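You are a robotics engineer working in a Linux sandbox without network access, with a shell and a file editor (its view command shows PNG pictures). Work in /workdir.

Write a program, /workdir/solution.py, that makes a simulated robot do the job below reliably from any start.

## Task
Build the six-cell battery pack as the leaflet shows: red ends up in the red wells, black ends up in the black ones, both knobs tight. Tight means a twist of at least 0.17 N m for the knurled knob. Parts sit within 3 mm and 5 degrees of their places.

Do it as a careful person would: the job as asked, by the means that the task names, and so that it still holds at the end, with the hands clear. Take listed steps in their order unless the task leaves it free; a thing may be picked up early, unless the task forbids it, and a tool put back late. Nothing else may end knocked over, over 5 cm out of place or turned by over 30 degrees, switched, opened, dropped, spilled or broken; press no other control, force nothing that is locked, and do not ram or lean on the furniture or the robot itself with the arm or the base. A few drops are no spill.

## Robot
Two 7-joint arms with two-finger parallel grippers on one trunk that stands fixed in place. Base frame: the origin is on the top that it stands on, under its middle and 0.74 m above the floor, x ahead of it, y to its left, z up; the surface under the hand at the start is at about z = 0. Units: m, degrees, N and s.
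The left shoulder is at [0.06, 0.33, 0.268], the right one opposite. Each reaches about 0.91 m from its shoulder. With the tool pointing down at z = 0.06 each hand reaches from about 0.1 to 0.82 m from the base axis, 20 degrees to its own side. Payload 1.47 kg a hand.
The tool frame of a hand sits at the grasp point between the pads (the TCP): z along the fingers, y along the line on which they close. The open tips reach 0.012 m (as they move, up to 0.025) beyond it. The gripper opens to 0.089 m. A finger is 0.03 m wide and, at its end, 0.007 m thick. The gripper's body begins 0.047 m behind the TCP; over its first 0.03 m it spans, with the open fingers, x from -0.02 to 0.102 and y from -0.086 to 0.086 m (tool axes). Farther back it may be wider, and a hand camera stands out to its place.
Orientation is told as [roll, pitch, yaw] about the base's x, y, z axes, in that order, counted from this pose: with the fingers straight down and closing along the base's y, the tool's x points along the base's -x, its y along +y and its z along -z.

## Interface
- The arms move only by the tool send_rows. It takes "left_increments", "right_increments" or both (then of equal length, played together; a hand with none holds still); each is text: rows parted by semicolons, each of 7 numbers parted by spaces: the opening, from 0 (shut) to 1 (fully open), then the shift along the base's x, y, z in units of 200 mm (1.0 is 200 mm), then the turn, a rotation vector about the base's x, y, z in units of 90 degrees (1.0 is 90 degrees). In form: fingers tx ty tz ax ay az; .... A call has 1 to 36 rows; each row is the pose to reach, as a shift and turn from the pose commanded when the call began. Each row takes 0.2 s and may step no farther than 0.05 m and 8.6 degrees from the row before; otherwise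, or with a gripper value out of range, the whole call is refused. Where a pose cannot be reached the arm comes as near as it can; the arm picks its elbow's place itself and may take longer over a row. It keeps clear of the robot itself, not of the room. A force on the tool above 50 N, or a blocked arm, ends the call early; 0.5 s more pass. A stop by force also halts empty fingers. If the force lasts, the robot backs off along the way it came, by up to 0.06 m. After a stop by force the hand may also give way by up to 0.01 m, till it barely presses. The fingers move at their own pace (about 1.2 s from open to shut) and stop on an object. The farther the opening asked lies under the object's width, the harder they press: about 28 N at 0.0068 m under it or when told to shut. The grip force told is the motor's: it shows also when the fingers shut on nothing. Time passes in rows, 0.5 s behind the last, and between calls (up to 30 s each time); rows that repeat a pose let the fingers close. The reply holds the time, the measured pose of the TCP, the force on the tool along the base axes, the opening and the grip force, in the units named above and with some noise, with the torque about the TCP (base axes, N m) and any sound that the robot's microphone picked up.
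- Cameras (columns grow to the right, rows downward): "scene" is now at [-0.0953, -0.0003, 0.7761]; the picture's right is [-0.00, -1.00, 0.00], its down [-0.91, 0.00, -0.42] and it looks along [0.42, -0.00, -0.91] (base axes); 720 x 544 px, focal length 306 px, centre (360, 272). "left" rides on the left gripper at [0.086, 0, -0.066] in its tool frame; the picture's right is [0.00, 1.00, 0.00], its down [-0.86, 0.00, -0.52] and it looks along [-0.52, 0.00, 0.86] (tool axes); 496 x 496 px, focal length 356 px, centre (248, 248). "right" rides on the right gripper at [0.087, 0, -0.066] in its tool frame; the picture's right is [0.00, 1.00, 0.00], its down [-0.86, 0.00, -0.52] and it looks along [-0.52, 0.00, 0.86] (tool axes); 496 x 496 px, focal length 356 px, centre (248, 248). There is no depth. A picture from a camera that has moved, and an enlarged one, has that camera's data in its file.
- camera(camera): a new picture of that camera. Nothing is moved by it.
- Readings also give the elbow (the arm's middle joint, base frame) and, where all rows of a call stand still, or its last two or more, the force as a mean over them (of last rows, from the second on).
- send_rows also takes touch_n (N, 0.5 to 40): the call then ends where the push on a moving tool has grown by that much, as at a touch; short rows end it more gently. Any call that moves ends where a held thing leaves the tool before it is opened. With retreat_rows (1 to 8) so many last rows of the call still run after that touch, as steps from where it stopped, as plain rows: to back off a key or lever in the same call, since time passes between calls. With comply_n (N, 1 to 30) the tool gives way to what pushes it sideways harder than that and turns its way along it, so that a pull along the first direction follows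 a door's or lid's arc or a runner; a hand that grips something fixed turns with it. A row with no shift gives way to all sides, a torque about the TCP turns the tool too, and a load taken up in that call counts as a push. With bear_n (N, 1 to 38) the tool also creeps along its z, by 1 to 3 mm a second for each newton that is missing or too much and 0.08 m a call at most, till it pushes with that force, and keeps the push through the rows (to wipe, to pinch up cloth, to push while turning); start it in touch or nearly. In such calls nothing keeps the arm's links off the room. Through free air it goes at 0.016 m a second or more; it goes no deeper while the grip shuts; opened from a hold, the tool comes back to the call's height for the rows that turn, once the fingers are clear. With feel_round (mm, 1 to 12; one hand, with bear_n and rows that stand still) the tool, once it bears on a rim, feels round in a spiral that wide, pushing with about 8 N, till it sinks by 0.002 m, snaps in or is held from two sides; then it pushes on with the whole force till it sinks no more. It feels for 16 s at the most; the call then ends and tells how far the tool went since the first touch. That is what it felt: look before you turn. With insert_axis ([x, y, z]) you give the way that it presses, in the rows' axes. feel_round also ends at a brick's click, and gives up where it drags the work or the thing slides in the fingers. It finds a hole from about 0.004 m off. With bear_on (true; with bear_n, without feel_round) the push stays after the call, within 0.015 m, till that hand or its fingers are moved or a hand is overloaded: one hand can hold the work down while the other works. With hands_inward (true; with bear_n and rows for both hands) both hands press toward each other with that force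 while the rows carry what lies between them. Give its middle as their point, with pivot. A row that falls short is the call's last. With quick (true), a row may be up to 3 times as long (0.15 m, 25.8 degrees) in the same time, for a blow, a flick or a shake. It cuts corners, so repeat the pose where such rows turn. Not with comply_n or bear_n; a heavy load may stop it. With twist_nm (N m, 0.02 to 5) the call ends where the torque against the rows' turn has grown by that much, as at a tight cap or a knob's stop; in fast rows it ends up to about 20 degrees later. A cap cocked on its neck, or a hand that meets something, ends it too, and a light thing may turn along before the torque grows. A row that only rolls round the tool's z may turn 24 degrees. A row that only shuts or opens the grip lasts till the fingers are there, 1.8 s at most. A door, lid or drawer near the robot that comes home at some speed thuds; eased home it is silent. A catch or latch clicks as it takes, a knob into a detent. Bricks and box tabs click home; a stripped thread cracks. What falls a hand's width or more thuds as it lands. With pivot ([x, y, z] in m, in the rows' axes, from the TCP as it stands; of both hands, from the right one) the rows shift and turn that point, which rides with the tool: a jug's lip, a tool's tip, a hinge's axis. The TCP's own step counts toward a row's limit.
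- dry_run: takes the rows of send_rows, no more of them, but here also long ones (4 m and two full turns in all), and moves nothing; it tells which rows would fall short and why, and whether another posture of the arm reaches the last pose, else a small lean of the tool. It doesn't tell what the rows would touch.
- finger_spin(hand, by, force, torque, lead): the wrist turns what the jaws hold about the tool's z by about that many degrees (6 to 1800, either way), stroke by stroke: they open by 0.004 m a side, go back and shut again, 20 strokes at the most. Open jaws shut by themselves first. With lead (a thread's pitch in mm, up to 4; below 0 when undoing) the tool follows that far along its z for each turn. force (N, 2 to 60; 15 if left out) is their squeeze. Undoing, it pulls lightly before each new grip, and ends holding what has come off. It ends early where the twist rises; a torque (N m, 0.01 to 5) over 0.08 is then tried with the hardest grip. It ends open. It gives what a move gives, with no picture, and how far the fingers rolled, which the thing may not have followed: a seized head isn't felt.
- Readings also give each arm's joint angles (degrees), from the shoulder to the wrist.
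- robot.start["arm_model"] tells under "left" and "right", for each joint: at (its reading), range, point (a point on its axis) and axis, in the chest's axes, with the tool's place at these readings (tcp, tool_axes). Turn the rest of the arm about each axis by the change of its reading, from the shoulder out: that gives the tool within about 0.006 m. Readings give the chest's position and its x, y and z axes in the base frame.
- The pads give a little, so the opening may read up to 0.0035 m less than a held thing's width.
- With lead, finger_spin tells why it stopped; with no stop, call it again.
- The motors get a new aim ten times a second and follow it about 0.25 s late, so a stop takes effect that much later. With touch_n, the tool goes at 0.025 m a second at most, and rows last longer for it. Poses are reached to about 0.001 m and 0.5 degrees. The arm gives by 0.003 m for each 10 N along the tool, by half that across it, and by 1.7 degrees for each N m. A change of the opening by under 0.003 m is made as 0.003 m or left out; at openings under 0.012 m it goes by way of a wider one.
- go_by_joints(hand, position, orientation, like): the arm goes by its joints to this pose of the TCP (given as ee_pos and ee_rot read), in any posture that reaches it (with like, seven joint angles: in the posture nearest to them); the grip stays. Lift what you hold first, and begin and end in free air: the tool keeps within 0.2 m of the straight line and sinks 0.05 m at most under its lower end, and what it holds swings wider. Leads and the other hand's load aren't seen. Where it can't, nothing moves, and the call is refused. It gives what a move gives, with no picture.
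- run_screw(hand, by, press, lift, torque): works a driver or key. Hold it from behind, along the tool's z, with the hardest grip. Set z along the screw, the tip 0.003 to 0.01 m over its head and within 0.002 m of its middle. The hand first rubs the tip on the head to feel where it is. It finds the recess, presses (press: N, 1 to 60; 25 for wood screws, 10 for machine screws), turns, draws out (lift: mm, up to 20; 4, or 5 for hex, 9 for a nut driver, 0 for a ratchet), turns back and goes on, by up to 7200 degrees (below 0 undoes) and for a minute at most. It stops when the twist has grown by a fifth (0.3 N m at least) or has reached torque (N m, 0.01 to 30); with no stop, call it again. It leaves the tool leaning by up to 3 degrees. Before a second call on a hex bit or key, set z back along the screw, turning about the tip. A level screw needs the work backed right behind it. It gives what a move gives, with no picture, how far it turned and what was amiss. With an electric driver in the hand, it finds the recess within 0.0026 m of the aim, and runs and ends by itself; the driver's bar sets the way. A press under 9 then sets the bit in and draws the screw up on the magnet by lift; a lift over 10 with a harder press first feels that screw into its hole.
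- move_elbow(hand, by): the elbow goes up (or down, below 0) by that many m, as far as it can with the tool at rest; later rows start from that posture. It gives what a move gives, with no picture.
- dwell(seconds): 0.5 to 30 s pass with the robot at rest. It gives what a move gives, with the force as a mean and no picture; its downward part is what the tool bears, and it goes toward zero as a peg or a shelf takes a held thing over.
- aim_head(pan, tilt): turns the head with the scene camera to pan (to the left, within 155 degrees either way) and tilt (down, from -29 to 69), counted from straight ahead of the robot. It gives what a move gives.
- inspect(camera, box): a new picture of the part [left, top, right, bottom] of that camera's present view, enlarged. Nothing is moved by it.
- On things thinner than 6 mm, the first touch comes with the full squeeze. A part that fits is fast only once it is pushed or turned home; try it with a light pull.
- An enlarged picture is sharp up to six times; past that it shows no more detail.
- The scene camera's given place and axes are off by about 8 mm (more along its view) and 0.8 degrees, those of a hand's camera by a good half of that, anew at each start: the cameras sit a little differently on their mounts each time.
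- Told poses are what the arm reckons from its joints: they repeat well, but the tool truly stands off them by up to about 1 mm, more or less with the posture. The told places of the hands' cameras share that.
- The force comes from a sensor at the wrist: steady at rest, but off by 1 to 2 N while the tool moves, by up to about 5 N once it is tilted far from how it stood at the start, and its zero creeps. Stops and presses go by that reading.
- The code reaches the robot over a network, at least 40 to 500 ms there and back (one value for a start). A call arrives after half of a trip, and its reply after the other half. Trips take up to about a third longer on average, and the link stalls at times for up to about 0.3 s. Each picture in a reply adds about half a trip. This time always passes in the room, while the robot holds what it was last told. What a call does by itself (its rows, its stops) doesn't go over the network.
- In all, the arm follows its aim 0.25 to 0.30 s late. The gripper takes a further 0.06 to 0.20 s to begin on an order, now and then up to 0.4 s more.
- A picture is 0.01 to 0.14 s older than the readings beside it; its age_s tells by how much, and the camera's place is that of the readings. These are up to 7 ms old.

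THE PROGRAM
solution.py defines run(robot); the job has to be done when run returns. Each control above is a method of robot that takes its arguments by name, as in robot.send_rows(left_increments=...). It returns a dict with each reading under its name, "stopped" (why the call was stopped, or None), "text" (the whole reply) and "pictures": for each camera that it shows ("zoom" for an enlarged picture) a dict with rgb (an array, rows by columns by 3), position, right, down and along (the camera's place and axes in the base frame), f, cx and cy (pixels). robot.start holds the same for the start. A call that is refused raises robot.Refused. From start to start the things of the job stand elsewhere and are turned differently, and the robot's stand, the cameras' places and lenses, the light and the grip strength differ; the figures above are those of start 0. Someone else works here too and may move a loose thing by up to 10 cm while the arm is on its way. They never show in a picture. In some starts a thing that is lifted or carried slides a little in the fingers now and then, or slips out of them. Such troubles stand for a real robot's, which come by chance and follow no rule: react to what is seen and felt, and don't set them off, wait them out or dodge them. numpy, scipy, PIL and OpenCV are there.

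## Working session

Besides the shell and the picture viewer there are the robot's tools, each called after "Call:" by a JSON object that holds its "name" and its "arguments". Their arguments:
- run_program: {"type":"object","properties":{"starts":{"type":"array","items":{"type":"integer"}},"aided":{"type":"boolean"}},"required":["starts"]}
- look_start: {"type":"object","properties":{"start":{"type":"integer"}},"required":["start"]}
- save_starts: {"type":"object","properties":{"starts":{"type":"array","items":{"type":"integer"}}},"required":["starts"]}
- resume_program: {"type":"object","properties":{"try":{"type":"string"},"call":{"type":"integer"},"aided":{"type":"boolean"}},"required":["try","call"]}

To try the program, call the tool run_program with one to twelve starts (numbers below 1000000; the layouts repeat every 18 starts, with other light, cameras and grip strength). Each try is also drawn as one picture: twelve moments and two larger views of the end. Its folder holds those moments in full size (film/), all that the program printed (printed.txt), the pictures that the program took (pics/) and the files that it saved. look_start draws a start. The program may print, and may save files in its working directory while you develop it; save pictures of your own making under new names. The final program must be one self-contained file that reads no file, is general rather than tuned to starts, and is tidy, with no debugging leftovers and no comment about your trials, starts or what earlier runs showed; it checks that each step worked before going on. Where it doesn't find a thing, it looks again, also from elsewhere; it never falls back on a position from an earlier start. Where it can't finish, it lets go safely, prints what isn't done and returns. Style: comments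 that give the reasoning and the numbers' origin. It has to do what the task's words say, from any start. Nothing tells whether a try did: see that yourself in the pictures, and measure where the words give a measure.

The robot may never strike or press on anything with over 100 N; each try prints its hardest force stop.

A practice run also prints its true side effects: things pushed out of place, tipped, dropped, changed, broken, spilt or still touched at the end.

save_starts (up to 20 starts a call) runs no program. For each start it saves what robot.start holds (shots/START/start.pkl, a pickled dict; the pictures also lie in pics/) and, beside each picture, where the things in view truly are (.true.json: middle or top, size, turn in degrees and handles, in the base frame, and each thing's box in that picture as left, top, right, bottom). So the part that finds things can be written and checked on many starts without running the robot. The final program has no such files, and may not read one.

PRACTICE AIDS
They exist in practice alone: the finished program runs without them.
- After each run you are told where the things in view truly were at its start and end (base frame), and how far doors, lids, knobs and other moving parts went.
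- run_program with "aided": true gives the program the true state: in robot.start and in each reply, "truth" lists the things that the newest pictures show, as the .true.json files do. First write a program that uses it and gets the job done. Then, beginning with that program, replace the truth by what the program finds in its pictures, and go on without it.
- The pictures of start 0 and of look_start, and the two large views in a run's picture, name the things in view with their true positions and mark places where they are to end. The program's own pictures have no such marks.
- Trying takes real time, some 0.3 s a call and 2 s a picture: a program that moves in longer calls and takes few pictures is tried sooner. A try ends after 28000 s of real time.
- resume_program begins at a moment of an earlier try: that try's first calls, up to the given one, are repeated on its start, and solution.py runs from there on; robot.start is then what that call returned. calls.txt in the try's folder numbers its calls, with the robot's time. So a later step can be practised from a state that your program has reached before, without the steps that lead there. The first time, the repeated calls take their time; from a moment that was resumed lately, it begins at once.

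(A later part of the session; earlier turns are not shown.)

```bash
cd /workdir; wc -l src/*.py; cat build.py; cat src/10_geom.py src/20_chain.py
```

```text
   107 src/10_geom.py
    65 src/20_chain.py
   257 src/30_vision.py
   106 src/40_shapes.py
    86 src/45_calib.py
   222 src/50_hand.py
   181 src/55_world.py
   224 src/60_find.py
   288 src/65_plan.py
   227 src/70_station.py
   232 src/75_handle.py
   215 src/80_job.py
  2210 total
import glob,sys,re
mode=sys.argv[1] if len(sys.argv)>1 else 'dev'
files=sorted(glob.glob('/workdir/src/*.py'))
src='\n\n\n'.join(open(f).read().strip('\n') for f in files)+'\n'
if mode=='final':
    src=''.join(l for l in src.splitlines(True) if not l.rstrip().endswith('# DEV'))
else:
    src+='\n\n'+open('/workdir/dev/pre.py').read()
    for extra in sys.argv[2:]: src+='\n\n'+open(extra).read()
compile(src,'solution.py','exec')
open('/workdir/solution.py','w').write(src); print(mode,len(src.splitlines()),'lines')
import contextlib
import copy
import functools
import itertools
import re

import cv2
import numpy as np
from scipy.ndimage import gaussian_filter
from scipy.spatial import ConvexHull
from scipy.spatial.transform import Rotation

MM = 0.001
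X, Y, Z = np.eye(3)
DOWN = np.diag([-1.0, 1.0, -1.0])  # tool axes at roll = pitch = yaw = 0


# ---------------------------------------------------------------- geometry
# A pose is a 4 x 4 matrix; lengths are in metres and angles in degrees.

def unit(v):
    v = np.asarray(v, float)
    return v / np.maximum(np.linalg.norm(v, axis=-1, keepdims=True), 1e-12)


def turn(axis, degrees):
    return Rotation.from_rotvec(unit(axis) * np.radians(degrees)).as_matrix()


def rotvec(R):
    return Rotation.from_matrix(R).as_rotvec()


def pose(R=None, p=(0, 0, 0)):
    T = np.eye(4)
    if R is not None:
        T[:3, :3] = R
    T[:3, 3] = p
    return T


def inv(T):
    return pose(T[:3, :3].T, -T[:3, :3].T @ T[:3, 3])


def apply(T, points):
    return np.asarray(points, float) @ T[:3, :3].T + T[:3, 3]


def shifted(T, by):
    return pose(T[:3, :3], T[:3, 3] + by)


def nudged(T, step):
    """T shifted by step[:3] and turned about its own origin by the rotation vector step[3:]."""
    return pose(Rotation.from_rotvec(step[3:]).as_matrix() @ T[:3, :3], T[:3, 3] + step[:3])


def angle(a, b):
    return float(np.degrees(np.arccos(np.clip(unit(a) @ unit(b), -1, 1))))


def swing(a, b):
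    """The shortest turn that takes direction a to direction b."""
    axis = np.cross(a, b)
    if np.linalg.norm(axis) < 1e-9:
        axis = np.cross(a, X if abs(unit(a)[0]) < 0.9 else Y)
    return turn(axis, angle(a, b))


def is_level(R):
    """Whether one of these axes is within about 10 degrees of plumb."""
    return np.abs(R[2]).max() > 0.98


def heading(v):
    return float(np.degrees(np.arctan2(v[1], v[0])))


def wrap(degrees, period=360.0):
    return (degrees + period / 2) % period - period / 2


def apart(A, B):
    """Distance and angle between two poses."""
    return (float(np.linalg.norm(A[:3, 3] - B[:3, 3])),
            float(np.degrees(np.linalg.norm(rotvec(A[:3, :3] @ B[:3, :3].T)))))


def alike(poses, others):
    """For each pose, how many of the others lie within 40 mm of it (seen from above) and 20 degrees."""
    others = np.reshape(others, (-1, 4, 4))
    aligned = np.einsum("nij,kij->nk", poses[:, :3, :3], others[:, :3, :3]) > 1 + 2 * np.cos(np.radians(20))
    return (aligned & (np.linalg.norm(poses[:, None, :2, 3] - others[:, :2, 3], axis=2) < 0.04)).sum(1)


def upright(yaw):
    """Tool axes with the fingers straight down and the camera's side toward that heading."""
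    return turn(Z, yaw + 180) @ DOWN


def tool_axes(along, closing):
    z = unit(along)
    y = unit(closing - (closing @ z) * z)
    return np.column_stack([np.cross(y, z), y, z])


# ---------------------------------------------------------------- arm kinematics

class Chain:
    """One arm's joints, from robot.start["arm_model"]; used to judge poses before they are tried."""

    def __init__(self, model, chest):
        self.at = np.array(model["at"], float)
        self.range = np.array(model["range"], float)
        self.points = apply(chest, model["point"])
        self.axes = unit(np.array(model["axis"]) @ chest[:3, :3].T)
        axes = Rotation.from_matrix(np.array(model["tool_axes"]).T).as_matrix()
        self.tool = chest @ pose(axes, model["tcp"])
        self.shoulder = self.points[0]
        self.sense = np.sign(self.axes[0, 2])  # the left arm counts its roll joints the other way

    def forward(self, q):
        """For n sets of joint angles: the tool's axes and place, and each joint's point and axis."""
        n = len(q)
        R, t = np.tile(np.eye(3), (n, 1, 1)), np.zeros((n, 3))
        points, axes = np.zeros((n, 7, 3)), np.zeros((n, 7, 3))
        for j, (p, w) in enumerate(zip(self.points, self.axes)):
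            points[:, j], axes[:, j] = R @ p + t, R @ w
            K = np.cross(np.eye(3), w)
            a = np.radians(q[:, j] - self.at[j])[:, None, None]
            R = R @ (np.eye(3) + np.sin(a) * K + (1 - np.cos(a)) * K @ K)
            t = points[:, j] - R @ p
        return R @ self.tool[:3, :3], R @ self.tool[:3, 3] + t, points, axes

    def solve(self, poses):
        """Elbow-up joint angles (joint 3 at zero) for the poses, and the room left to the first six joints' limits."""
        poses = np.asarray(poses).reshape(-1, 4, 4)
        goal_R, goal_p = poses[:, :3, :3], poses[:, :3, 3]
        out = goal_p - 0.25 * goal_R[:, :, 2] - self.shoulder
        q = np.tile([0.0, -10, 0, 125, 0, 65, 0], (len(poses), 1))
        q[:, 0] = self.sense * np.degrees(np.arctan2(out[:, 1], out[:, 0]))
        R, _, _, axes = self.forward(q)
        twist = Rotation.from_matrix(np.swapaxes(R, 1, 2) @ goal_R).as_quat()
        sign = np.sign(np.einsum("ni,ni->n", axes[:, 6], R[:, :, 2]))
        q[:, 6] = wrap(sign * 2 * np.degrees(np.arctan2(twist[:, 2], twist[:, 3])))
        free = [0, 1, 3, 4, 5, 6]
        for _ in range(24):
            R, p, points, axes = self.forward(q)
            spin = Rotation.from_matrix(goal_R @ np.swapaxes(R, 1, 2)).as_rotvec()
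            error = np.hstack([goal_p - p, 0.3 * spin])
            if np.abs(error).max() < 2e-4:
                break
            J = np.concatenate([np.cross(axes, p[:, None] - points), 0.3 * axes], 2)[:, free]
            step = np.linalg.solve(J @ np.swapaxes(J, 1, 2) + 2e-4 * np.eye(6), J @ error[:, :, None])[:, :, 0]
            q[:, free] += np.degrees(step / np.maximum(1, np.abs(step).max(1, keepdims=True) / 0.4))
        q[:, 6] = wrap(q[:, 6])
        room = np.minimum(q - self.range[:, 0], self.range[:, 1] - q)[:, :6].min(1)
        room[np.abs(error).max(1) > 2 * MM] = -180
        return q, room

    def wind(self, last_joint):
        """How far the wrist can still turn the tool clockwise about its z."""
        return self.range[6, 1] - np.sign(self.axes[6] @ self.tool[:3, 2]) * last_joint

    def forearm(self, q):
        """Points along the middle of the forearm and the wrist, for n sets of joint angles."""
        R, p, points, _ = self.forward(q)
        elbow, wrist, flange = points[:, 3], points[:, 5], p - 0.25 * R[:, :, 2]
        return np.stack([(elbow + wrist) / 2, (elbow + 3 * wrist) / 4, wrist, (wrist + flange) / 2, flange], 1)
```

```bash
cd /workdir; cat src/55_world.py src/60_find.py
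```

```text
# ---------------------------------------------------------------- what stands where

class Part:
    def __init__(self, kind, T, score=1.0):
        self.kind, self.pose, self.score = kind, T, score

    @property
    def middle(self):
        return self.pose[:3, 3]

    @property
    def tilt(self):
        return angle(self.pose[:3, 2], Z)

    def solid(self):
        return Solid(self.pose, self.kind.half, self.kind.round)


class Solid:
    """A box, or a cylinder about its z axis, to keep clear of."""

    def __init__(self, T, half, round_=False):
        self.back, self.half, self.round = inv(T), np.asarray(half, float), round_

    def distance(self, points):
        q = np.abs(apply(self.back, points))
        if self.round:
            q = np.stack([np.hypot(q[..., 0], q[..., 1]), q[..., 2]], -1) - self.half[1:]
        else:
            q = q - self.half
        return np.linalg.norm(np.maximum(q, 0), axis=-1) + np.minimum(q.max(-1), 0)


def solid(T, low, high, round_=False):
    """The solid between two corners, given in mm in the axes of T."""
    low, high = np.array(low) * MM, np.array(high) * MM
    return Solid(T @ pose(None, (low + high) / 2), np.abs(high - low) / 2, round_)


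def pillar(T, at, radius, low, high):
    return solid(T, (at[0] - radius, at[1] - radius, low), (at[0] + radius, at[1] + radius, high), True)


def skin(low, high, step):
    """Points on the faces of a box, in mm."""
    axes = [np.linspace(a, b, int(np.ceil(abs(b - a) / step)) + 1) for a, b in zip(low, high)]
    p = np.stack(np.meshgrid(*axes, indexing="ij"), -1).reshape(-1, 3)
    return p[((p == low) | (p == high)).any(1)]


def gripper_boxes(opening):
    """The gripper as boxes (mm, tool axes), each with the spacing of its test points."""
    tip, gap = tip_reach(opening) / MM, opening / 2 / MM
    boxes = [((-20, -54, -100), (20, 54, -47), 16), ((-30, -54, -150), (30, 54, -100), 20),
             ((-40, -40, -230), (40, 40, -150), 30), ((-44, -18, -92), (-22, 18, -60), 16),
             ((70, -13, -76), (102, 13, -47), 14), ((25, -5, -100), (75, 5, -68), 16)]
    for s in (-1, 1):
        boxes += [((-12.5, s * gap, tip - 3), (12.5, s * (gap + 7), tip), 3.6),
                  ((-15.8, s * gap, tip - 17), (15.8, s * (gap + 7), tip - 2.5), 4),
                  ((-15.8, s * gap, tip - 40), (15.8, s * (gap + 7), tip - 21), 8),
                  ((-7.6, s * (gap + 7), tip - 40), (7.6, s * (gap + 14), tip - 7), 8),
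                  ((-14, s * (gap + 2), tip - 55), (14, s * (gap + 24), tip - 40), 14),
                  ((-12, s * (gap + 14), tip - 85), (12, s * (gap + 42), tip - 55), 16)]
    return boxes


class Cloud:
    """Test points on a body, and how much room each wants: more where they lie far apart."""

    def __init__(self, points, wants=0.0):
        self.points, self.wants = points, np.broadcast_to(wants, len(points))
        clump = np.unique(np.floor(points / 0.04), axis=0, return_inverse=True)[1].ravel()
        self.clumps = [(points[clump == k], self.wants[clump == k]) for k in range(clump.max() + 1)]
        self.middles = np.array([p.mean(0) for p, _ in self.clumps])
        self.radii = np.array([(np.linalg.norm(p - p.mean(0), axis=1) + w).max() for p, w in self.clumps])

    def room(self, poses, solids, enough=12 * MM):
        """For each pose, the least room between the body and the solids, up to `enough`."""
        poses = np.asarray(poses).reshape(-1, 4, 4)
        room = np.full(len(poses), enough)
        turns, places = np.swapaxes(poses[:, :3, :3], 1, 2), poses[:, None, :3, 3]
        # Clumps of points are tested as balls first; only those near a solid are tested point by point.
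        balls = self.middles @ turns + places
        for thing in solids:
            near = thing.distance(balls) - self.radii < room[:, None]
            for k in np.flatnonzero(near.any(0)):
                who, (points, wants) = np.flatnonzero(near[:, k] & (room > 0)), self.clumps[k]
                if len(who):
                    room[who] = np.minimum(room[who], (thing.distance(points @ turns[who] + places[who]) - wants).min(1))
        return room


@functools.lru_cache(maxsize=64)
def gripper(*openings):
    """The space that the gripper takes at any of these openings."""
    boxes = {box for opening in openings for box in gripper_boxes(opening)}
    sets = [(skin(low, high, step), 0.3 * step if step > 8 else 0) for low, high, step in sorted(boxes)]
    return Cloud(np.vstack([p for p, _ in sets]) * MM, np.concatenate([np.full(len(p), r) for p, r in sets]) * MM)


@functools.lru_cache(maxsize=None)
def bulk(kind):
    """The space that a part takes."""
    points = skin(-kind.half / MM, kind.half / MM, 6) * MM
    if kind.round:
        across = np.linalg.norm(points[:, :2], axis=1, keepdims=True)
        points[:, :2] *= np.minimum(1, kind.half[0] / np.maximum(across, 1e-9))
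    return Cloud(points)


class World:
    """The kit's board and carrier, the loose parts, and those that are built in."""

    def __init__(self, board, shoulders):
        self.board = board    # the kit's axes, as they lie on the board
        self.carrier = board  # the carrier has a little play between its stops
        # The arms' feet, with the 17 mm that the robot itself keeps free round them, and the shoulders' housings.
        self.feet = [pillar(np.eye(4), p / MM, *size) for p in shoulders for size in ((80, 0, 205), (115, 205, 335))]
        self.leaflets = 158 * MM  # at the nearest, they stand 8 mm behind the board
        self.loose, self.built = [], []
        self.missing = {kind: [] for kind in KINDS}  # places where a part fell, or was not found at a close look

    def without(self, part, leeway=0.0):
        """The world as it is without the part, and with the leaflets that much farther back."""
        world = copy.copy(self)
        world.loose, world.built = ([p for p in parts if p is not part] for parts in (self.loose, self.built))
        world.leaflets += leeway
        return world

    def solids(self):
        """What a hand has to keep clear of: the table first, then the board, then the rest."""
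        B, C, base = self.board, self.carrier, np.eye(4)
        out = [solid(base, (-2000, -2000, -500), (2000, 2000, 0)),
               solid(B, (-310, -90, -60), (310, 150, -26)), solid(B, (-310, 142, -60), (310, 150, -4)),
               solid(C, (-56, -27, -60), (56, 27, 0)), solid(C, (-69, -8, -60), (-56, 8, -12)),
               solid(C, (-61, -32, -60), (61, 32, -18)),
               # Leaflets stand in a row behind the boards, 0.265 m high and leaning back by 28 degrees.
               solid(B @ pose(turn(X, -27), (0, self.leaflets, -DECK)), (-900, 0, -100), (900, 300, 305)),
               solid(base, (-105, -55, 0), (70, 55, 700)), *self.feet]  # the head's mast
        out += [pillar(B, at, 14.3, -60, -14) for at in RINGS] + [pillar(B, at, 4, -60, -20) for at in PINS]
        for at in np.array(POSTS) / MM:
            out += [pillar(C, at, 4.5, 0, 37), pillar(C, at, 3, 0, 76)]
        return out + [part.solid() for part in self.loose + self.built]

    def blockers(self, but, near):
        """What may hide a part at that place from a camera."""
        out = [(piece, self.board, 0.5 * MM) for piece in RING_SHAPE]
        out += [(piece, self.board, -1.5 * MM) for piece in BOARD_SHAPE]
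        if but is not CARRIER:
            out += [(piece, self.carrier, 0) for piece in CARRIER]
        out += [(piece, part.pose, 0) for part in self.loose + self.built if part is not but
                for piece in part.kind.shape]
        return [(piece, at, grow) for piece, at, grow in out if piece.planes is not None
                and np.linalg.norm((apply(at, piece.middle) - near)[:2]) < piece.radius + 0.11]

    def all(self, kind):
        return [part for part in self.loose + self.built if part.kind is kind]

    def floor(self, point):
        """The height of the board or the table under a point."""
        x, y, _ = apply(inv(self.board), point)
        return BOARD if abs(x) < 0.31 and -0.09 < y < 0.15 else 0.0

    def within(self, point, span):
        """Whether the point lies between the robot and the leaflets, within `span` to either side."""
        x, y, _ = apply(inv(self.board), point)
        return abs(x) < span and y < 0.175 and point[0] > (0.085 if abs(point[1]) < 0.055 else 0.02)

    def is_new(self, part, span):
        """Whether the part lies within that span, and not where another of its kind is known to be."""
        return self.within(part.middle, span) and all(other.solid().distance(part.middle) > 3 * MM
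                                                      for other in self.all(part.kind))

    def over_pack(self, point):
        x, y, _ = apply(inv(self.carrier), point)
        return bool(abs(x) < 0.06 and abs(y) < 0.032)

    @property
    def top(self):
        """The height of the pack so far."""
        return max([DECK] + [part.middle[2] + part.kind.half[2] for part in self.built])
# ---------------------------------------------------------------- finding the parts

SURE = 0.5  # a true part scores 0.7 or more, a wrong guess under 0.4


def fill(mask, uv, value=1):
    cv2.fillConvexPoly(mask, cv2.convexHull(np.round(uv * 8).astype(np.int32)), value, shift=3)


def painted(shape, T, view, scale, corner, size):
    """The shape as the view would show it: each pixel holds its piece's number plus one."""
    eye, out = apply(inv(T), view.eye), np.zeros(size[::-1], np.uint8)
    # The pieces are stacked along the part's z, so that gives the order in which they hide each other.
    for k in sorted(range(len(shape)), key=lambda k: shape[k].middle[2] * np.sign(eye[2])):
        piece = shape[k]
        if piece.facing is None or (eye - piece.middle) @ piece.facing > 0:
            fill(out, (view.project(apply(T, piece.points)) + 0.5) * scale - 0.5 - corner, k + 1)
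    return out


class Sighting:
    """A view's evidence for each colour: 1 where it shows, below 0 where not, 0 where a known thing explains it."""

    def __init__(self, view, world, but=None):
        self.view = view
        self.evidence = {tint: np.where(mask, 1, -0.7).astype(np.float32) for tint, mask in view.paints().items()}
        for piece, T, _ in view.fingers:
            self.explain(piece.points, T, self.evidence)
        self.explain(CARRIER[2].points, world.carrier, ["gold"])
        self.explain(CARRIER[1].points, world.carrier, ["red", "dark"])
        for part in world.built + world.loose:
            if part is not but:
                self.account(part)

    def explain(self, points, T, tints):
        world = apply(T, points)
        if ((world - self.view.eye) @ self.view.pose[:3, 2]).min() > 0.01:
            mask = np.zeros(self.view.size[::-1], np.uint8)
            fill(mask, self.view.project(world))
            width = 2 * int(1.5 * self.view.per_mm(world.mean(0))) + 3
            mask = cv2.dilate(mask, np.ones((width, width), np.uint8)) > 0
            for tint in tints:
                self.evidence[tint][mask] = 0

    def account(self, part):
        self.explain(part.kind.points, part.pose, {p.tint for p in part.kind.shape} & set(self.evidence))

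    def matcher(self, kind, near, slack):
        """A function that slides a stance's picture about the point: it gives the best line of sight and its merit."""
        view = self.view
        tints = sorted({piece.tint for piece in kind.shape} & set(self.evidence))
        per_mm = view.per_mm(near)
        scale = min(1.0, 44 * MM / kind.size / per_mm)
        half, play = (int(np.ceil(v / MM * per_mm * scale)) + 2 for v in (0.62 * kind.size, slack))
        middle = np.round((view.project(near) + 0.5) * scale - 0.5)
        small = [cv2.resize(self.evidence[t], None, fx=scale, fy=scale, interpolation=cv2.INTER_AREA) for t in tints]
        shift = np.column_stack([np.eye(2), half + play - middle])
        window = cv2.warpAffine(np.dstack(small), shift, (2 * (half + play) + 1,) * 2)
        # Marks that are only shades (holes, bare metal) say nothing about colour.
        table = np.array([[0] * len(tints)] + [[t == p.tint and (p.facing is None or t != "dark") for t in tints]
                                               for p in kind.shape], np.float32)

        def match(R):
            stamp = table[painted(kind.shape, pose(R, near), view, scale, middle - half, (2 * half + 1,) * 2)]
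            _, merit, _, at = cv2.minMaxLoc(cv2.matchTemplate(window, stamp, cv2.TM_CCORR))
            return unit(view.ray(view.project(near) + (np.array(at) - play) / scale)), merit / (per_mm * scale) ** 2

        return match

    def agreement(self, kind, T):
        """How much of the part's main body (mm^2) has its colour, and how much of it should show."""
        view, main = self.view, kind.shape[0]
        rows, columns = np.nonzero(painted(kind.shape, T, view, 1, 0, view.size) == 1)
        stride = len(rows) // 500 + 1
        rows, columns = rows[::stride], columns[::stride]
        rays = view.ray(np.column_stack([columns, rows]))
        depth = main.crossing(apply(inv(T), view.eye), rays @ T[:3, :3], 0.5 * MM)[0]
        evidence = self.evidence[main.tint][rows, columns][view.sees(view.eye + rays * depth[:, None])]
        return np.array([(evidence > 0).sum(), (evidence != 0).sum()]) * stride / view.per_mm(T[:3, 3]) ** 2


def guesses(kind, sightings, near, slack, world, floor):
    """The likeliest poses of a part near the point, going by its colours alone, each with its merit."""
    eyes = [sighting.view.eye for sighting in sightings]
    matchers = [sighting.matcher(kind, near, slack) for sighting in sightings]

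    def guess(R):
        rays, merits = zip(*(match(R) for match in matchers))
        # Lines of sight are good to about 1 mm; the height at which the part would rest, to about 6 mm.
        across = [np.eye(3) - np.outer(ray, ray) for ray in rays]
        H, g = sum(across) + np.diag([0, 0, 1 / 36]), sum(A @ eye for A, eye in zip(across, eyes))
        p = np.linalg.solve(H, g + Z * (BOARD + kind.depth(R)) / 36)
        p = np.linalg.solve(H, g + Z * ((floor or world.floor(kind.foot(pose(R, p)))) + kind.depth(R)) / 36)
        miss = sum(np.linalg.norm(A @ (p - eye)) for A, eye in zip(across, eyes))
        # One view cannot tell a lean from its mirror image; in doubt, a part lies level.
        return sum(merits) * (1.08 if is_level(R) else 1) / (1 + (miss / (12 * MM)) ** 2), pose(R, p)

    def refined(best):
        """Between two stances a leaning plate's end moves 15 mm, too far for the edges to draw it in."""
        for step, axis in itertools.product((8, 4, 4, 2), np.eye(3)):
            best = max([best] + [guess(turn(axis, by) @ best[1][:3, :3]) for by in (step, -step)], key=lambda g: g[0])
        return best

    def five_best(stances):
        return sorted(map(guess, stances), key=lambda g: -g[0])[:5]

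    # In a single view, any strip of shadow passes for a leaning plate seen edge-on.
    found = five_best(kind.stances) + [refined(g) for g in five_best(kind.leans if len(sightings) > 1 else [])]
    return [(merit, T) for merit, T in found if merit > max(40, 0.8 * max(merit for merit, _ in found))]


def identify(kind, sightings, near, slack, world, but=None, floor=None):
    """The part of that kind near the point, by its likeliest poses fitted to the edges; None if there is none."""
    views, best = [sighting.view for sighting in sightings], None
    starts = guesses(kind, sightings, near, slack, world, floor)
    if but:
        starts.append((max([merit for merit, _ in starts], default=40), but.pose))
    for view in views:
        view.blockers = world.blockers(but, near)
    for merit, T in starts:
        firm = (0.01, 0.01, 0.003, 6, 6, 15) if len(views) == 1 else (0.01, 0.01, 0.01, 20, 20, 20)
        T, score = fit(kind.shape, T, views, (4, 3, 2, 1.5, 1), firm, 3 if len(views) == 1 else 6)
        coloured, shown = np.sum([sighting.agreement(kind, T) for sighting in sightings], 0)
        score *= min(1, coloured / max(0.65 * shown, 1))
        # Better a guess that explains much of the picture than one that fits a corner of it.
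        worth = score * np.sqrt(coloured * merit)
        if coloured > 60 and (best is None or worth > best[0]):
            best = (worth, Part(kind, T, score))
    DEV.guess(kind, near, best and best[1])  # DEV
    if best is None or best[1].score < SURE:
        return None
    return grounded(laid_flat(face_up(best[1], views), views), views, world)


def face_up(part, views):
    """Tells a knob's two faces apart: only its underside has a dark hole, 5 mm wide."""
    if part.kind is KNOB:
        view, side = max(itertools.product(views, (1, -1)),
                         key=lambda o: o[1] * unit(o[0].eye - part.middle) @ part.pose[:3, 2])
        middle, face = (view.colours(view.project(apply(part.pose, lathe([(r, 6.5 * side) for r in radii]) * MM))).sum(1)
                        for radii in ((0.6, 1.3), (3.9, 4.4, 9)))
        DEV.hole(np.median(middle) / np.median(face))  # DEV
        if (np.median(middle) < 0.7 * np.median(face)) == (side > 0):
            part.pose = part.pose @ pose(turn(X, 180))
    return part


def laid_flat(part, views):
    """A part that seems nearly level most likely is level: fit it again, knowing that."""
    R = part.pose[:3, :3]
    k = np.abs(R[2]).argmax()
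    lean = angle(R[:, k], np.sign(R[2, k]) * Z)
    if lean < 15 and (k == 2 or not part.kind.round):
        level = pose(swing(R[:, k], np.sign(R[2, k]) * Z) @ R, part.middle)
        T, score = fit(part.kind.shape, level, views, (1.5, 1), (0.01, 0.01, 0.002, 1e-3, 1e-3, 10))
        if score > part.score - (15 - lean) / 120:
            part.pose, part.score = T, max(score, part.score)
    return part


def grounded(part, views, world):
    """Seen from afar, heights err by a few millimetres: a part that nearly rests on the table or the board does."""
    gap = part.middle[2] - part.kind.depth(part.pose[:3, :3]) - world.floor(part.kind.foot(part.pose))
    error = gap - np.clip(gap, -0.5 * MM, 0.5 * MM)  # that much may be the arm's own error, which it repeats
    if error and -5 * MM < gap < 3 * MM and not world.over_pack(part.middle):
        firm = (0.01, 0.01, 0.01 * MM, 1e-3, 1e-3, 10)
        part.pose = fit(part.kind.shape, shifted(part.pose, -error * Z), views, (3, 1.5, 1), firm)[0]
    return part


def spot(view, world, span):
    """Adds the parts that the view shows within `span` to either side of the carrier and that are not yet known."""
    sighting = Sighting(view, world)
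    per_mm = view.per_mm(view.on_level(view.size / 2, BOARD))
    for kind in KINDS:
        evidence = sighting.evidence[kind.shape[0].tint]
        untried = np.ones(evidence.shape, bool)
        while sum(part.kind is kind for part in world.built) < kind.count:
            width = 2 * int((1.5 if kind.size < 0.1 else 1) * per_mm) + 1
            mask = cv2.morphologyEx(((evidence > 0) & untried).astype(np.uint8), cv2.MORPH_OPEN,
                                    np.ones((width, width), np.uint8))
            _, labels, stats, middles = cv2.connectedComponentsWithStats(mask)
            least = (70 if kind.size < 0.1 else 700) * per_mm ** 2
            whole = (stats[:, :2] > 2).all(1) & (stats[:, :2] + stats[:, 2:4] < view.size - 2).all(1)
            blobs = [k for k in np.argsort(-stats[:, 4]) if k and whole[k] and stats[k, 4] > least
                     and view.ray(middles[k])[2] < -0.3 and world.within(view.on_level(middles[k], 0.05), span)]
            if not blobs:
                break
            k = blobs[0]
            slack = min(0.06, 0.3 * stats[k, 2:4].max() / per_mm * MM + 0.2 * kind.size)
            floors = [None] + [world.top] * world.over_pack(view.on_level(middles[k], world.top + 0.01))
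            found = [identify(kind, [sighting], view.on_level(middles[k], (floor or 0) + 0.025), slack, world,
                              floor=floor) for floor in floors]
            found = [part for part in found if part and world.is_new(part, span)
                     and all(np.linalg.norm(part.middle - place) > 15 * MM for place in world.missing[kind])]
            if found:
                world.loose.append(max(found, key=lambda part: part.score))
                sighting.account(world.loose[-1])
            else:
                untried[labels == k] = False
        # The kit holds only so many of each: the poorest fits beyond that number are something else.
        spare = len(world.all(kind)) - kind.count
        for part in sorted((p for p in world.loose if p.kind is kind), key=lambda p: p.score)[:max(spare, 0)]:
            world.loose.remove(part)


def seek(kind, sightings, place, world):
    """A part not yet known, within 0.12 m of the place; it is tried wherever the views agree on its colours."""
    step = 6 * MM
    points = np.moveaxis(np.mgrid[-0.12:0.12:step, -0.12:0.12:step, step:0.13:step], 0, -1) + place * [1, 1, 0]
    votes = np.zeros((len(sightings), *points.shape[:3]))
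    for vote, sighting in zip(votes, sightings):
        evidence = np.max([sighting.evidence[p.tint] for p in kind.shape if p.tint in (kind.shape[0].tint, "teal")], 0)
        uv = np.round(sighting.view.project(points)).astype(int)
        inside = sighting.view.inside(uv)
        vote[inside] = evidence[uv[inside][:, 1], uv[inside][:, 0]]
    density = gaussian_filter(1.0 * (votes.min(0) >= 0) * (votes.sum(0) > 1), kind.size / 6 / step, mode="constant")
    found = []
    while len(found) < 6 and density.max() > 0.01:
        near = points.reshape(-1, 3)[density.argmax()]
        density[np.linalg.norm(points - near, axis=-1) < kind.size / 3] = 0
        found.append(identify(kind, sightings, near, 0.01 + kind.size / 6, world))
    found = [part for part in found if part and world.is_new(part, 0.5)]
    return max(found, key=lambda part: part.score, default=None)
```

```bash
cd /workdir; cat src/65_plan.py
```

```text
# ---------------------------------------------------------------- choosing grips

LEAST_ROOM = 1.2 * MM  # what the arm's steps and a close look may be off by together
LEEWAY = 25 * MM       # the leaflets mostly stand this much farther back than they may, and have gaps between them


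class Seat:
    """A part's place in the pack, in the carrier's axes."""

    def __init__(self, name, kind, xy, z, mouth, flip=False):
        self.name, self.kind = name, kind
        self.up = -1 if flip else 1  # which way the part's own z points when it is in
        self.pose = pose(turn(X, 180 * flip), (*xy, z * MM))
        self.mouth = mouth * MM      # how far above its seat the part first meets the pack
        yaws = range(0, 360, 15) if kind.round else (0,) if kind is COVER else (0, 180)
        self.ways = np.array([pose(turn(Z, yaw) @ self.pose[:3, :3], self.pose[:3, 3]) for yaw in yaws])
        self.part = None

    def holds(self, part, carrier):
        """Whether the part sits here, well within the task's 3 mm and 5 degrees."""
        misses = np.array([apart(part.pose, way) for way in carrier @ self.ways])
        degrees = angle(part.pose[:3, 2], self.up * Z) if self.kind.round else misses[:, 1].min()
        return part.kind is self.kind and misses[0, 0] < 2.5 * MM and degrees < 3.5


class Grip:
    """A way to take a part: the tool's pose in the part's axes, and how it comes in."""

    def __init__(self, tool, width, cost):
        self.tool, self.width, self.cost = tool, width, cost
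        self.hand = self.opening = self.way_out = None
        self.target = None  # the part's pose where it is to be put


def grips(part, up, square):
    """The grips worth trying on the part as it lies, each with a cost for how poorly it holds.

    In a square grip the fingers lie along the part's axis and come from the end that is to be on top.
    """
    kind, R = part.kind, part.pose[:3, :3]
    if kind.round:
        level = R.T @ np.cross(Z, R[:, 2]) if abs(R[2, 2]) < 0.999 else R.T @ X
        closings = [turn(Z, a) @ unit(level * [1, 1, 0]) for a in range(0, 360, 15)] + [Z, -Z]
    else:
        closings = [s * axis for axis, half in zip(np.eye(3), kind.half) if half < 0.03 for s in (1, -1)]
    out = []
    for closing in closings:
        c = R @ closing
        if abs(c[2]) > 0.6:
            continue
        # Where the pads can touch: a line along a round part, a square within its end, or a face less its edges.
        half, width = kind.half * (1 - np.abs(closing)), 2 * kind.half @ np.abs(closing)
        if kind.round:
            half, width = (0.6 * half, width) if closing[2] else (kind.half * Z, 2 * kind.half[0])
        half = np.maximum(half - 0.7 * MM, 0)
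        spacing = (1 if kind.round else 2) * MM
        touch = np.array(list(itertools.product(*(np.linspace(-h, h, 1 + int(2 * h / spacing)) for h in half))))
        if kind is BRIDGE:
            touch = touch[touch[:, 2] > -2.6 * MM]
        steepest = tool_axes(closing, -R[2])[:, 1]
        alongs = [turn(closing, lean) @ steepest for lean in range(-70, 71, 10)]
        if square or abs(closing[2]) < 0.5:
            alongs = [a for a in alongs if angle(a, -up * Z) > 3 and not square] + [-up * Z] * bool(abs(closing[2]) < 0.5)
        for along in alongs:
            lean = angle(R @ along, -Z)
            if lean > 71:
                continue
            axes = tool_axes(along, closing)
            x, _, z = (touch @ axes).T
            step = max(4 * MM, np.ptp(x) / 8)
            # Held far from its middle, a part would turn in the fingers when it meets the pack.
            steps = int(min(np.ptp(x) / 2 + 8 * MM, (0 if kind.round else 30 * MM) if square else 1) / step)
            for u in step * np.arange(-steps, steps + 1):
                under = np.abs(x - u) < 13 * MM
                for depth in np.array([5, 7, 9, 11, 14, 20]) * MM if under.any() else ():
                    tip = z[under].min() + depth
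                    held = under & (z < tip - 1.3 * MM)
                    length = np.hypot(np.ptp(x[held]), np.ptp(z[held]))
                    if length > 4 * MM:
                        cost = 12 * MM / min(length, 25 * MM) + 5 * MM / depth + abs(u) / (25 * MM) + lean / 40
                        tool = pose(axes, axes @ (u, 0, tip - tip_reach(width)))
                        out.append(Grip(tool, width, cost + 2 * abs(c[2])))
    return sorted(out, key=lambda grip: grip.cost)


def tightness(room):
    """A cost that grows as the room shrinks."""
    return np.where(room < LEAST_ROOM, np.inf, 4 * MM / np.clip(room, LEAST_ROOM, 12 * MM))


def way_clear(tools, width, part):
    """For each tool pose, the shift up in the fingers' own plane after which they clear the part by 10 mm."""
    ups = unit(Z - tools[:, 2:3, 1] * tools[:, :3, 1])
    tips = block((-16 * MM, -width / 2, 0), (16 * MM, width / 2, tip_reach(width)))
    lowest = np.einsum("nij,kj,ni->nk", tools[:, :3, :3], tips, ups).min(1) + (tools[:, :3, 3] * ups).sum(1)
    return ups * ((apply(part.pose, part.kind.points) @ ups.T).max(0) - lowest + 10 * MM)[:, None]


def takeable(candidates, part, hands, world):
    """Those of the grips that a hand can get to, with the costs of getting there added."""
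    others, out = world.without(part).solids(), []
    for width in {grip.width for grip in candidates}:
        group = [grip for grip in candidates if grip.width == width]
        tools = part.pose @ np.array([grip.tool for grip in group])
        ways = way_clear(tools, width, part)
        cost, openings = np.full(len(group), np.inf), np.zeros(len(group))
        todo = np.flatnonzero(gripper(width - 2 * MM).room(tools, others, 2 * MM) > LEAST_ROOM)
        for gap, extra in ((6 * MM, 0), (3 * MM, 0.7)):
            opened, room = gripper(width + 2 * gap), np.zeros(len(group))
            room[todo] = 12 * MM
            for share in (0, 0.4, 1, 2):
                free = np.flatnonzero(room > LEAST_ROOM)
                on_way = tools[free]
                on_way[:, :3, 3] += share * ways[free]
                room[free] = np.minimum(room[free], opened.room(on_way, others))
                if share < 1:
                    room[free[opened.room(on_way, [part.solid()], 2 * MM) < 1.5 * MM]] = 0
            better = tightness(room) + extra < cost
            cost[better], openings[better] = tightness(room)[better] + extra, width + 2 * gap
            todo = todo[cost[todo] > 1]
        free = np.flatnonzero(np.isfinite(cost))
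        for hand in hands if len(free) else ():
            for k, strain in zip(free, hand.strain(tools[free], world)[0]):
                if np.isfinite(strain):
                    grip = copy.copy(group[k])
                    grip.hand, grip.opening, grip.way_out = hand, openings[k], ways[k]
                    grip.cost += cost[k] + strain
                    out.append(grip)
    return sorted(out, key=lambda grip: grip.cost)


def release_height(kind, tools, width, solids):
    """How far short of its seat each tool pose has to stop so that the opening fingers touch nothing, and its room."""
    short, room, todo = np.zeros(len(tools)), np.zeros(len(tools)), np.arange(len(tools))
    # Only a cell is guided deep enough (22 mm) to be let slide the rest of the way.
    for height in np.arange(0, 15 if kind is CELL else 1, 2) * MM:
        raised = tools[todo]
        raised[:, 2, 3] += height
        short[todo], room[todo] = height, gripper(width - 2 * MM, width + LET_GO).room(raised, solids)
        todo = todo[room[todo] < 1.5 * MM]
    return short, room


def straight_in(part, seat, hands, world):
    """Grips with which the part can go from where it lies into its seat, the best first."""
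    taken, targets = takeable(grips(part, seat.up, True), part, hands, world), world.carrier @ seat.ways
    for hand, width in {(grip.hand, grip.width) for grip in taken}:
        group = [grip for grip in taken if grip.hand is hand and grip.width == width]
        tools = np.concatenate([targets @ grip.tool for grip in group])
        _, first, same = np.unique(tools.round(4).reshape(-1, 16) + 0.0, axis=0, return_index=True, return_inverse=True)
        tools = tools[first]
        short, room = release_height(part.kind, tools, width, world.without(part).solids())
        strain, q = hand.strain(tools, world)
        cost = tightness(room) + short / (10 * MM) + strain
        if part.kind is KNOB:  # its thread is to be started in one turn of the wrist
            cost += np.maximum(0, 250 - hand.chain.wind(q[:, 6])) / 40
        # The camera sees most of the pack from one of its ends.
        cost += np.abs(tools[:, :3, 0] @ world.carrier[:3, 1]) / 2
        for grip, costs in zip(group, cost[same.reshape(len(group), -1)]):
            grip.cost, grip.target = grip.cost + costs.min(), targets[costs.argmin()]
    # An easy plan costs 3 to 8; one that costs twice that is better split in two by way of the board.
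    return sorted((grip for grip in taken if grip.cost < 16), key=lambda grip: grip.cost)


def rest_poses(kind, grip, top):
    """Ways to set down a part held with that tool pose: its own direction `top` up, or so nearly that it settles.

    Gives the cost and the part's turn for each. A flat part rights itself from 50 degrees or more, so 24 is safe.
    """
    tool, on_face = grip.tool, abs(top[2]) > 0.9
    slack = (0,) if kind is CELL and on_face else (0, 12, 24) if on_face or kind is CELL else (0, 8)
    fingers = gripper(grip.width, grip.width + 2 * LET_GO)
    out = []
    for off in slack:
        lean = angle(top, -tool[:3, 2])
        if lean - off < 71 and (off == 0 or lean > off):
            R = swing(turn(np.cross(top, -tool[:3, 2]) + 1e-9, off) @ top, Z)
            room = (fingers.points @ (R[2] @ tool[:3, :3]) - fingers.wants).min() + R[2] @ tool[:3, 3] + kind.depth(R)
            out.append((float(tightness(room)) + (lean - off) / 40 + off / 16, R))
    return [option for option in out if np.isfinite(option[0])]


def free_spot(kind, R, grip, world):
    """The best place and heading on the board at which to set the part down, turned by R; and its cost."""
    spots = apply(world.board, [(x, y, BOARD - DECK) for x in np.arange(-0.28, 0.29, 0.02)
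                                for y in np.arange(-0.06, 0.125, 0.02)])
    solids = world.solids()
    edge = np.minimum(0.31 - np.abs(apply(inv(world.board), spots)[:, 0]), apply(inv(world.board), spots)[:, 1] + 0.09)
    # Room all round lets the part settle and be taken again from any side.
    around = np.min([thing.distance(spots + 0.006 * Z) for thing in solids[2:]] + [edge + 0.008], 0)
    around -= kind.half[0] if kind is CELL and abs(R[2, 2]) > 0.9 else kind.size / 2
    best = np.argsort(-around)[:40]
    best = best[around[best] > (-0.02 if kind.size > 0.1 else 0.006)]
    if not len(best):
        return np.inf, None
    targets = np.array([pose(turn(Z, yaw) @ R, spots[k] + kind.depth(R) * Z) for k in best for yaw in range(0, 360, 30)])
    tools = targets @ grip.tool
    cost = np.repeat(0.025 / np.clip(around[best], 0.005, 0.04), 12) + grip.hand.strain(tools, world)[0]
    free = np.flatnonzero(np.isfinite(cost))
    # Things may stand a few millimetres off where the head's camera saw them.
    room = np.minimum(gripper(grip.width, grip.width + 2 * LET_GO).room(tools[free], solids[2:], 0.02),
                      bulk(kind).room(targets[free], solids[2:], 0.02))
    cost[free] += tightness(room - 5 * MM) * 2
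    return cost.min(), targets[cost.argmin()]


def by_way_of_board(part, seat, hands, world, leeway=0.0):
    """Yields grips with which the part can be set down on the board nearer to the way it goes in."""
    kind, top = part.kind, seat.up * Z
    now = part.pose[2, :3]  # the part's own direction that points up

    def sideways(grip):
        if kind.round:
            return unit(-grip.tool[:3, 2] * [1, 1, 0] + 1e-9)
        axis = Y if kind.size > 0.1 else X
        return -axis * np.sign(grip.tool[:3, 2] @ axis + 1e-9)

    # Right way up if a grip allows it; else onto its side; else just to a place with more room.
    tops = [lambda grip: top, sideways] + [lambda grip: -top] * bool(now @ top < -0.5)
    candidates, world = grips(part, seat.up, False), world.without(part)
    for top_of in tops:
        options = []
        for grip in candidates:
            if abs(top_of(grip) @ grip.tool[:3, 1]) < 0.5 and angle(top_of(grip), -grip.tool[:3, 2]) < 95:
                options += [(grip.cost + cost, grip, R) for cost, R in rest_poses(kind, grip, top_of(grip))]
        options.sort(key=lambda option: option[0])
        for first in range(0, len(options), 300):
            batch = []
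            for cost, grip, R in options[first:first + 300]:
                batch.append(copy.copy(grip))
                batch[-1].cost, batch[-1].target = cost, R
            plans, tried = [], []
            for grip in takeable(batch, part, hands, world.without(part, leeway)):
                # Grips that differ only in depth would find the same places.
                axes = grip.target @ grip.tool[:3, :3]
                if len(tried) < 8 and not any(hand is grip.hand and np.abs(axes[2] - row).max() < 0.1
                                              for hand, row in tried):
                    tried.append((grip.hand, axes[2]))
                    cost, grip.target = free_spot(kind, grip.target, grip, world)
                    grip.cost += cost
                    plans.append(grip)
            yield from sorted((grip for grip in plans if np.isfinite(grip.cost)), key=lambda grip: grip.cost)


def push_starts(part, way):
    """Yields poses from which the shut fingers can push the part that way, how far off it they are, and a cost.

    They push with their flat side. Leaning in their own plane, they dip one corner of their tips into narrow gaps.
    """
    points, aside = apply(part.pose, bulk(part.kind).points), np.cross(Z, way)
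    low, top = points[:, 2].min(), points[:, 2].max()
    ahead, beside = ((points - part.middle) @ axis for axis in (way, aside))
    starts = []
    for offset in np.array([0, -10, 10]) * MM:
        # A finger is 32 mm wide, and its knuckle stands 14 mm off the shut fingers' middle.
        back, met = (ahead[np.abs(beside - offset) < width].min(initial=0) for width in (25 * MM, 5 * MM))
        starts += [(part.middle + offset * aside + (back - 17 * MM) * way, height, lean, met - back + 10 * MM)
                   for height in np.array([4, 8, 15]) * MM for lean in (-33, -20, 0, 20, 40)
                   if low + height < top - 5 * MM]
    if part.kind is GRID and part.tilt < 10:  # a corner fits 6 mm deep into its holes
        starts += [(apply(part.pose, (*well, 0)), 8 * MM, 40, 3 * MM) for well in WELLS]
    for (at, height, lean, gap), side in itertools.product(starts, (90, -90)):
        R = upright(heading(way) + side) @ turn(Y, lean)
        corner = (-15.75 * MM * np.sign(lean), 0, tip_reach(0))
        yield pose(R, (*at[:2], low + height) - R @ corner), gap, (abs((at - part.middle) @ aside) + height) / (8 * MM)


def pushes(part, hands, world):
    """Ways to push the part 25 mm toward where it can be taken, the best first: a hand, its pose and its shift."""
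    world, points = world.without(part, LEEWAY), apply(part.pose, bulk(part.kind).points)
    others, some_grips, options = world.solids(), grips(part, 1, False)[::7], []
    for way in ring(1, 0, n=12) if not world.over_pack(part.middle) else ():
        gaps = np.array([[thing.distance(points + by * MM * way).min() for thing in others] for by in (0, 8, 16, 25)])
        blocked = (gaps < np.minimum(gaps[0], 4 * MM) - MM).any()
        if blocked or world.floor(part.middle + 40 * MM * way) != world.floor(part.middle):
            continue
        tools, travel, cost = map(np.array, zip(*push_starts(part, way)))
        slides = (travel + 25 * MM)[:, None] * way
        cost += tightness(np.min([gripper(0).room([shifted(T, share * by) for T, by in zip(tools, slides)], others)
                                  for share in (0, 0.5, 1)], 0))
        if np.isfinite(cost).any():
            # What counts is how many good grips there are afterwards; failing any, how much room.
            after = takeable(some_grips, Part(part.kind, shifted(part.pose, 25 * MM * way)), hands, world)
            cost += (10 * MM / (np.maximum(gaps[-1], 0) + 10 * MM)).sum()
            cost -= np.log(0.001 + sum(grip.cost ** -2 for grip in after))
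            for hand in hands:
                options += zip(cost + hand.strain(tools, world)[0], itertools.repeat(hand), tools, slides)
    return [push for cost, *push in sorted(options, key=lambda option: option[0]) if np.isfinite(cost)]
```

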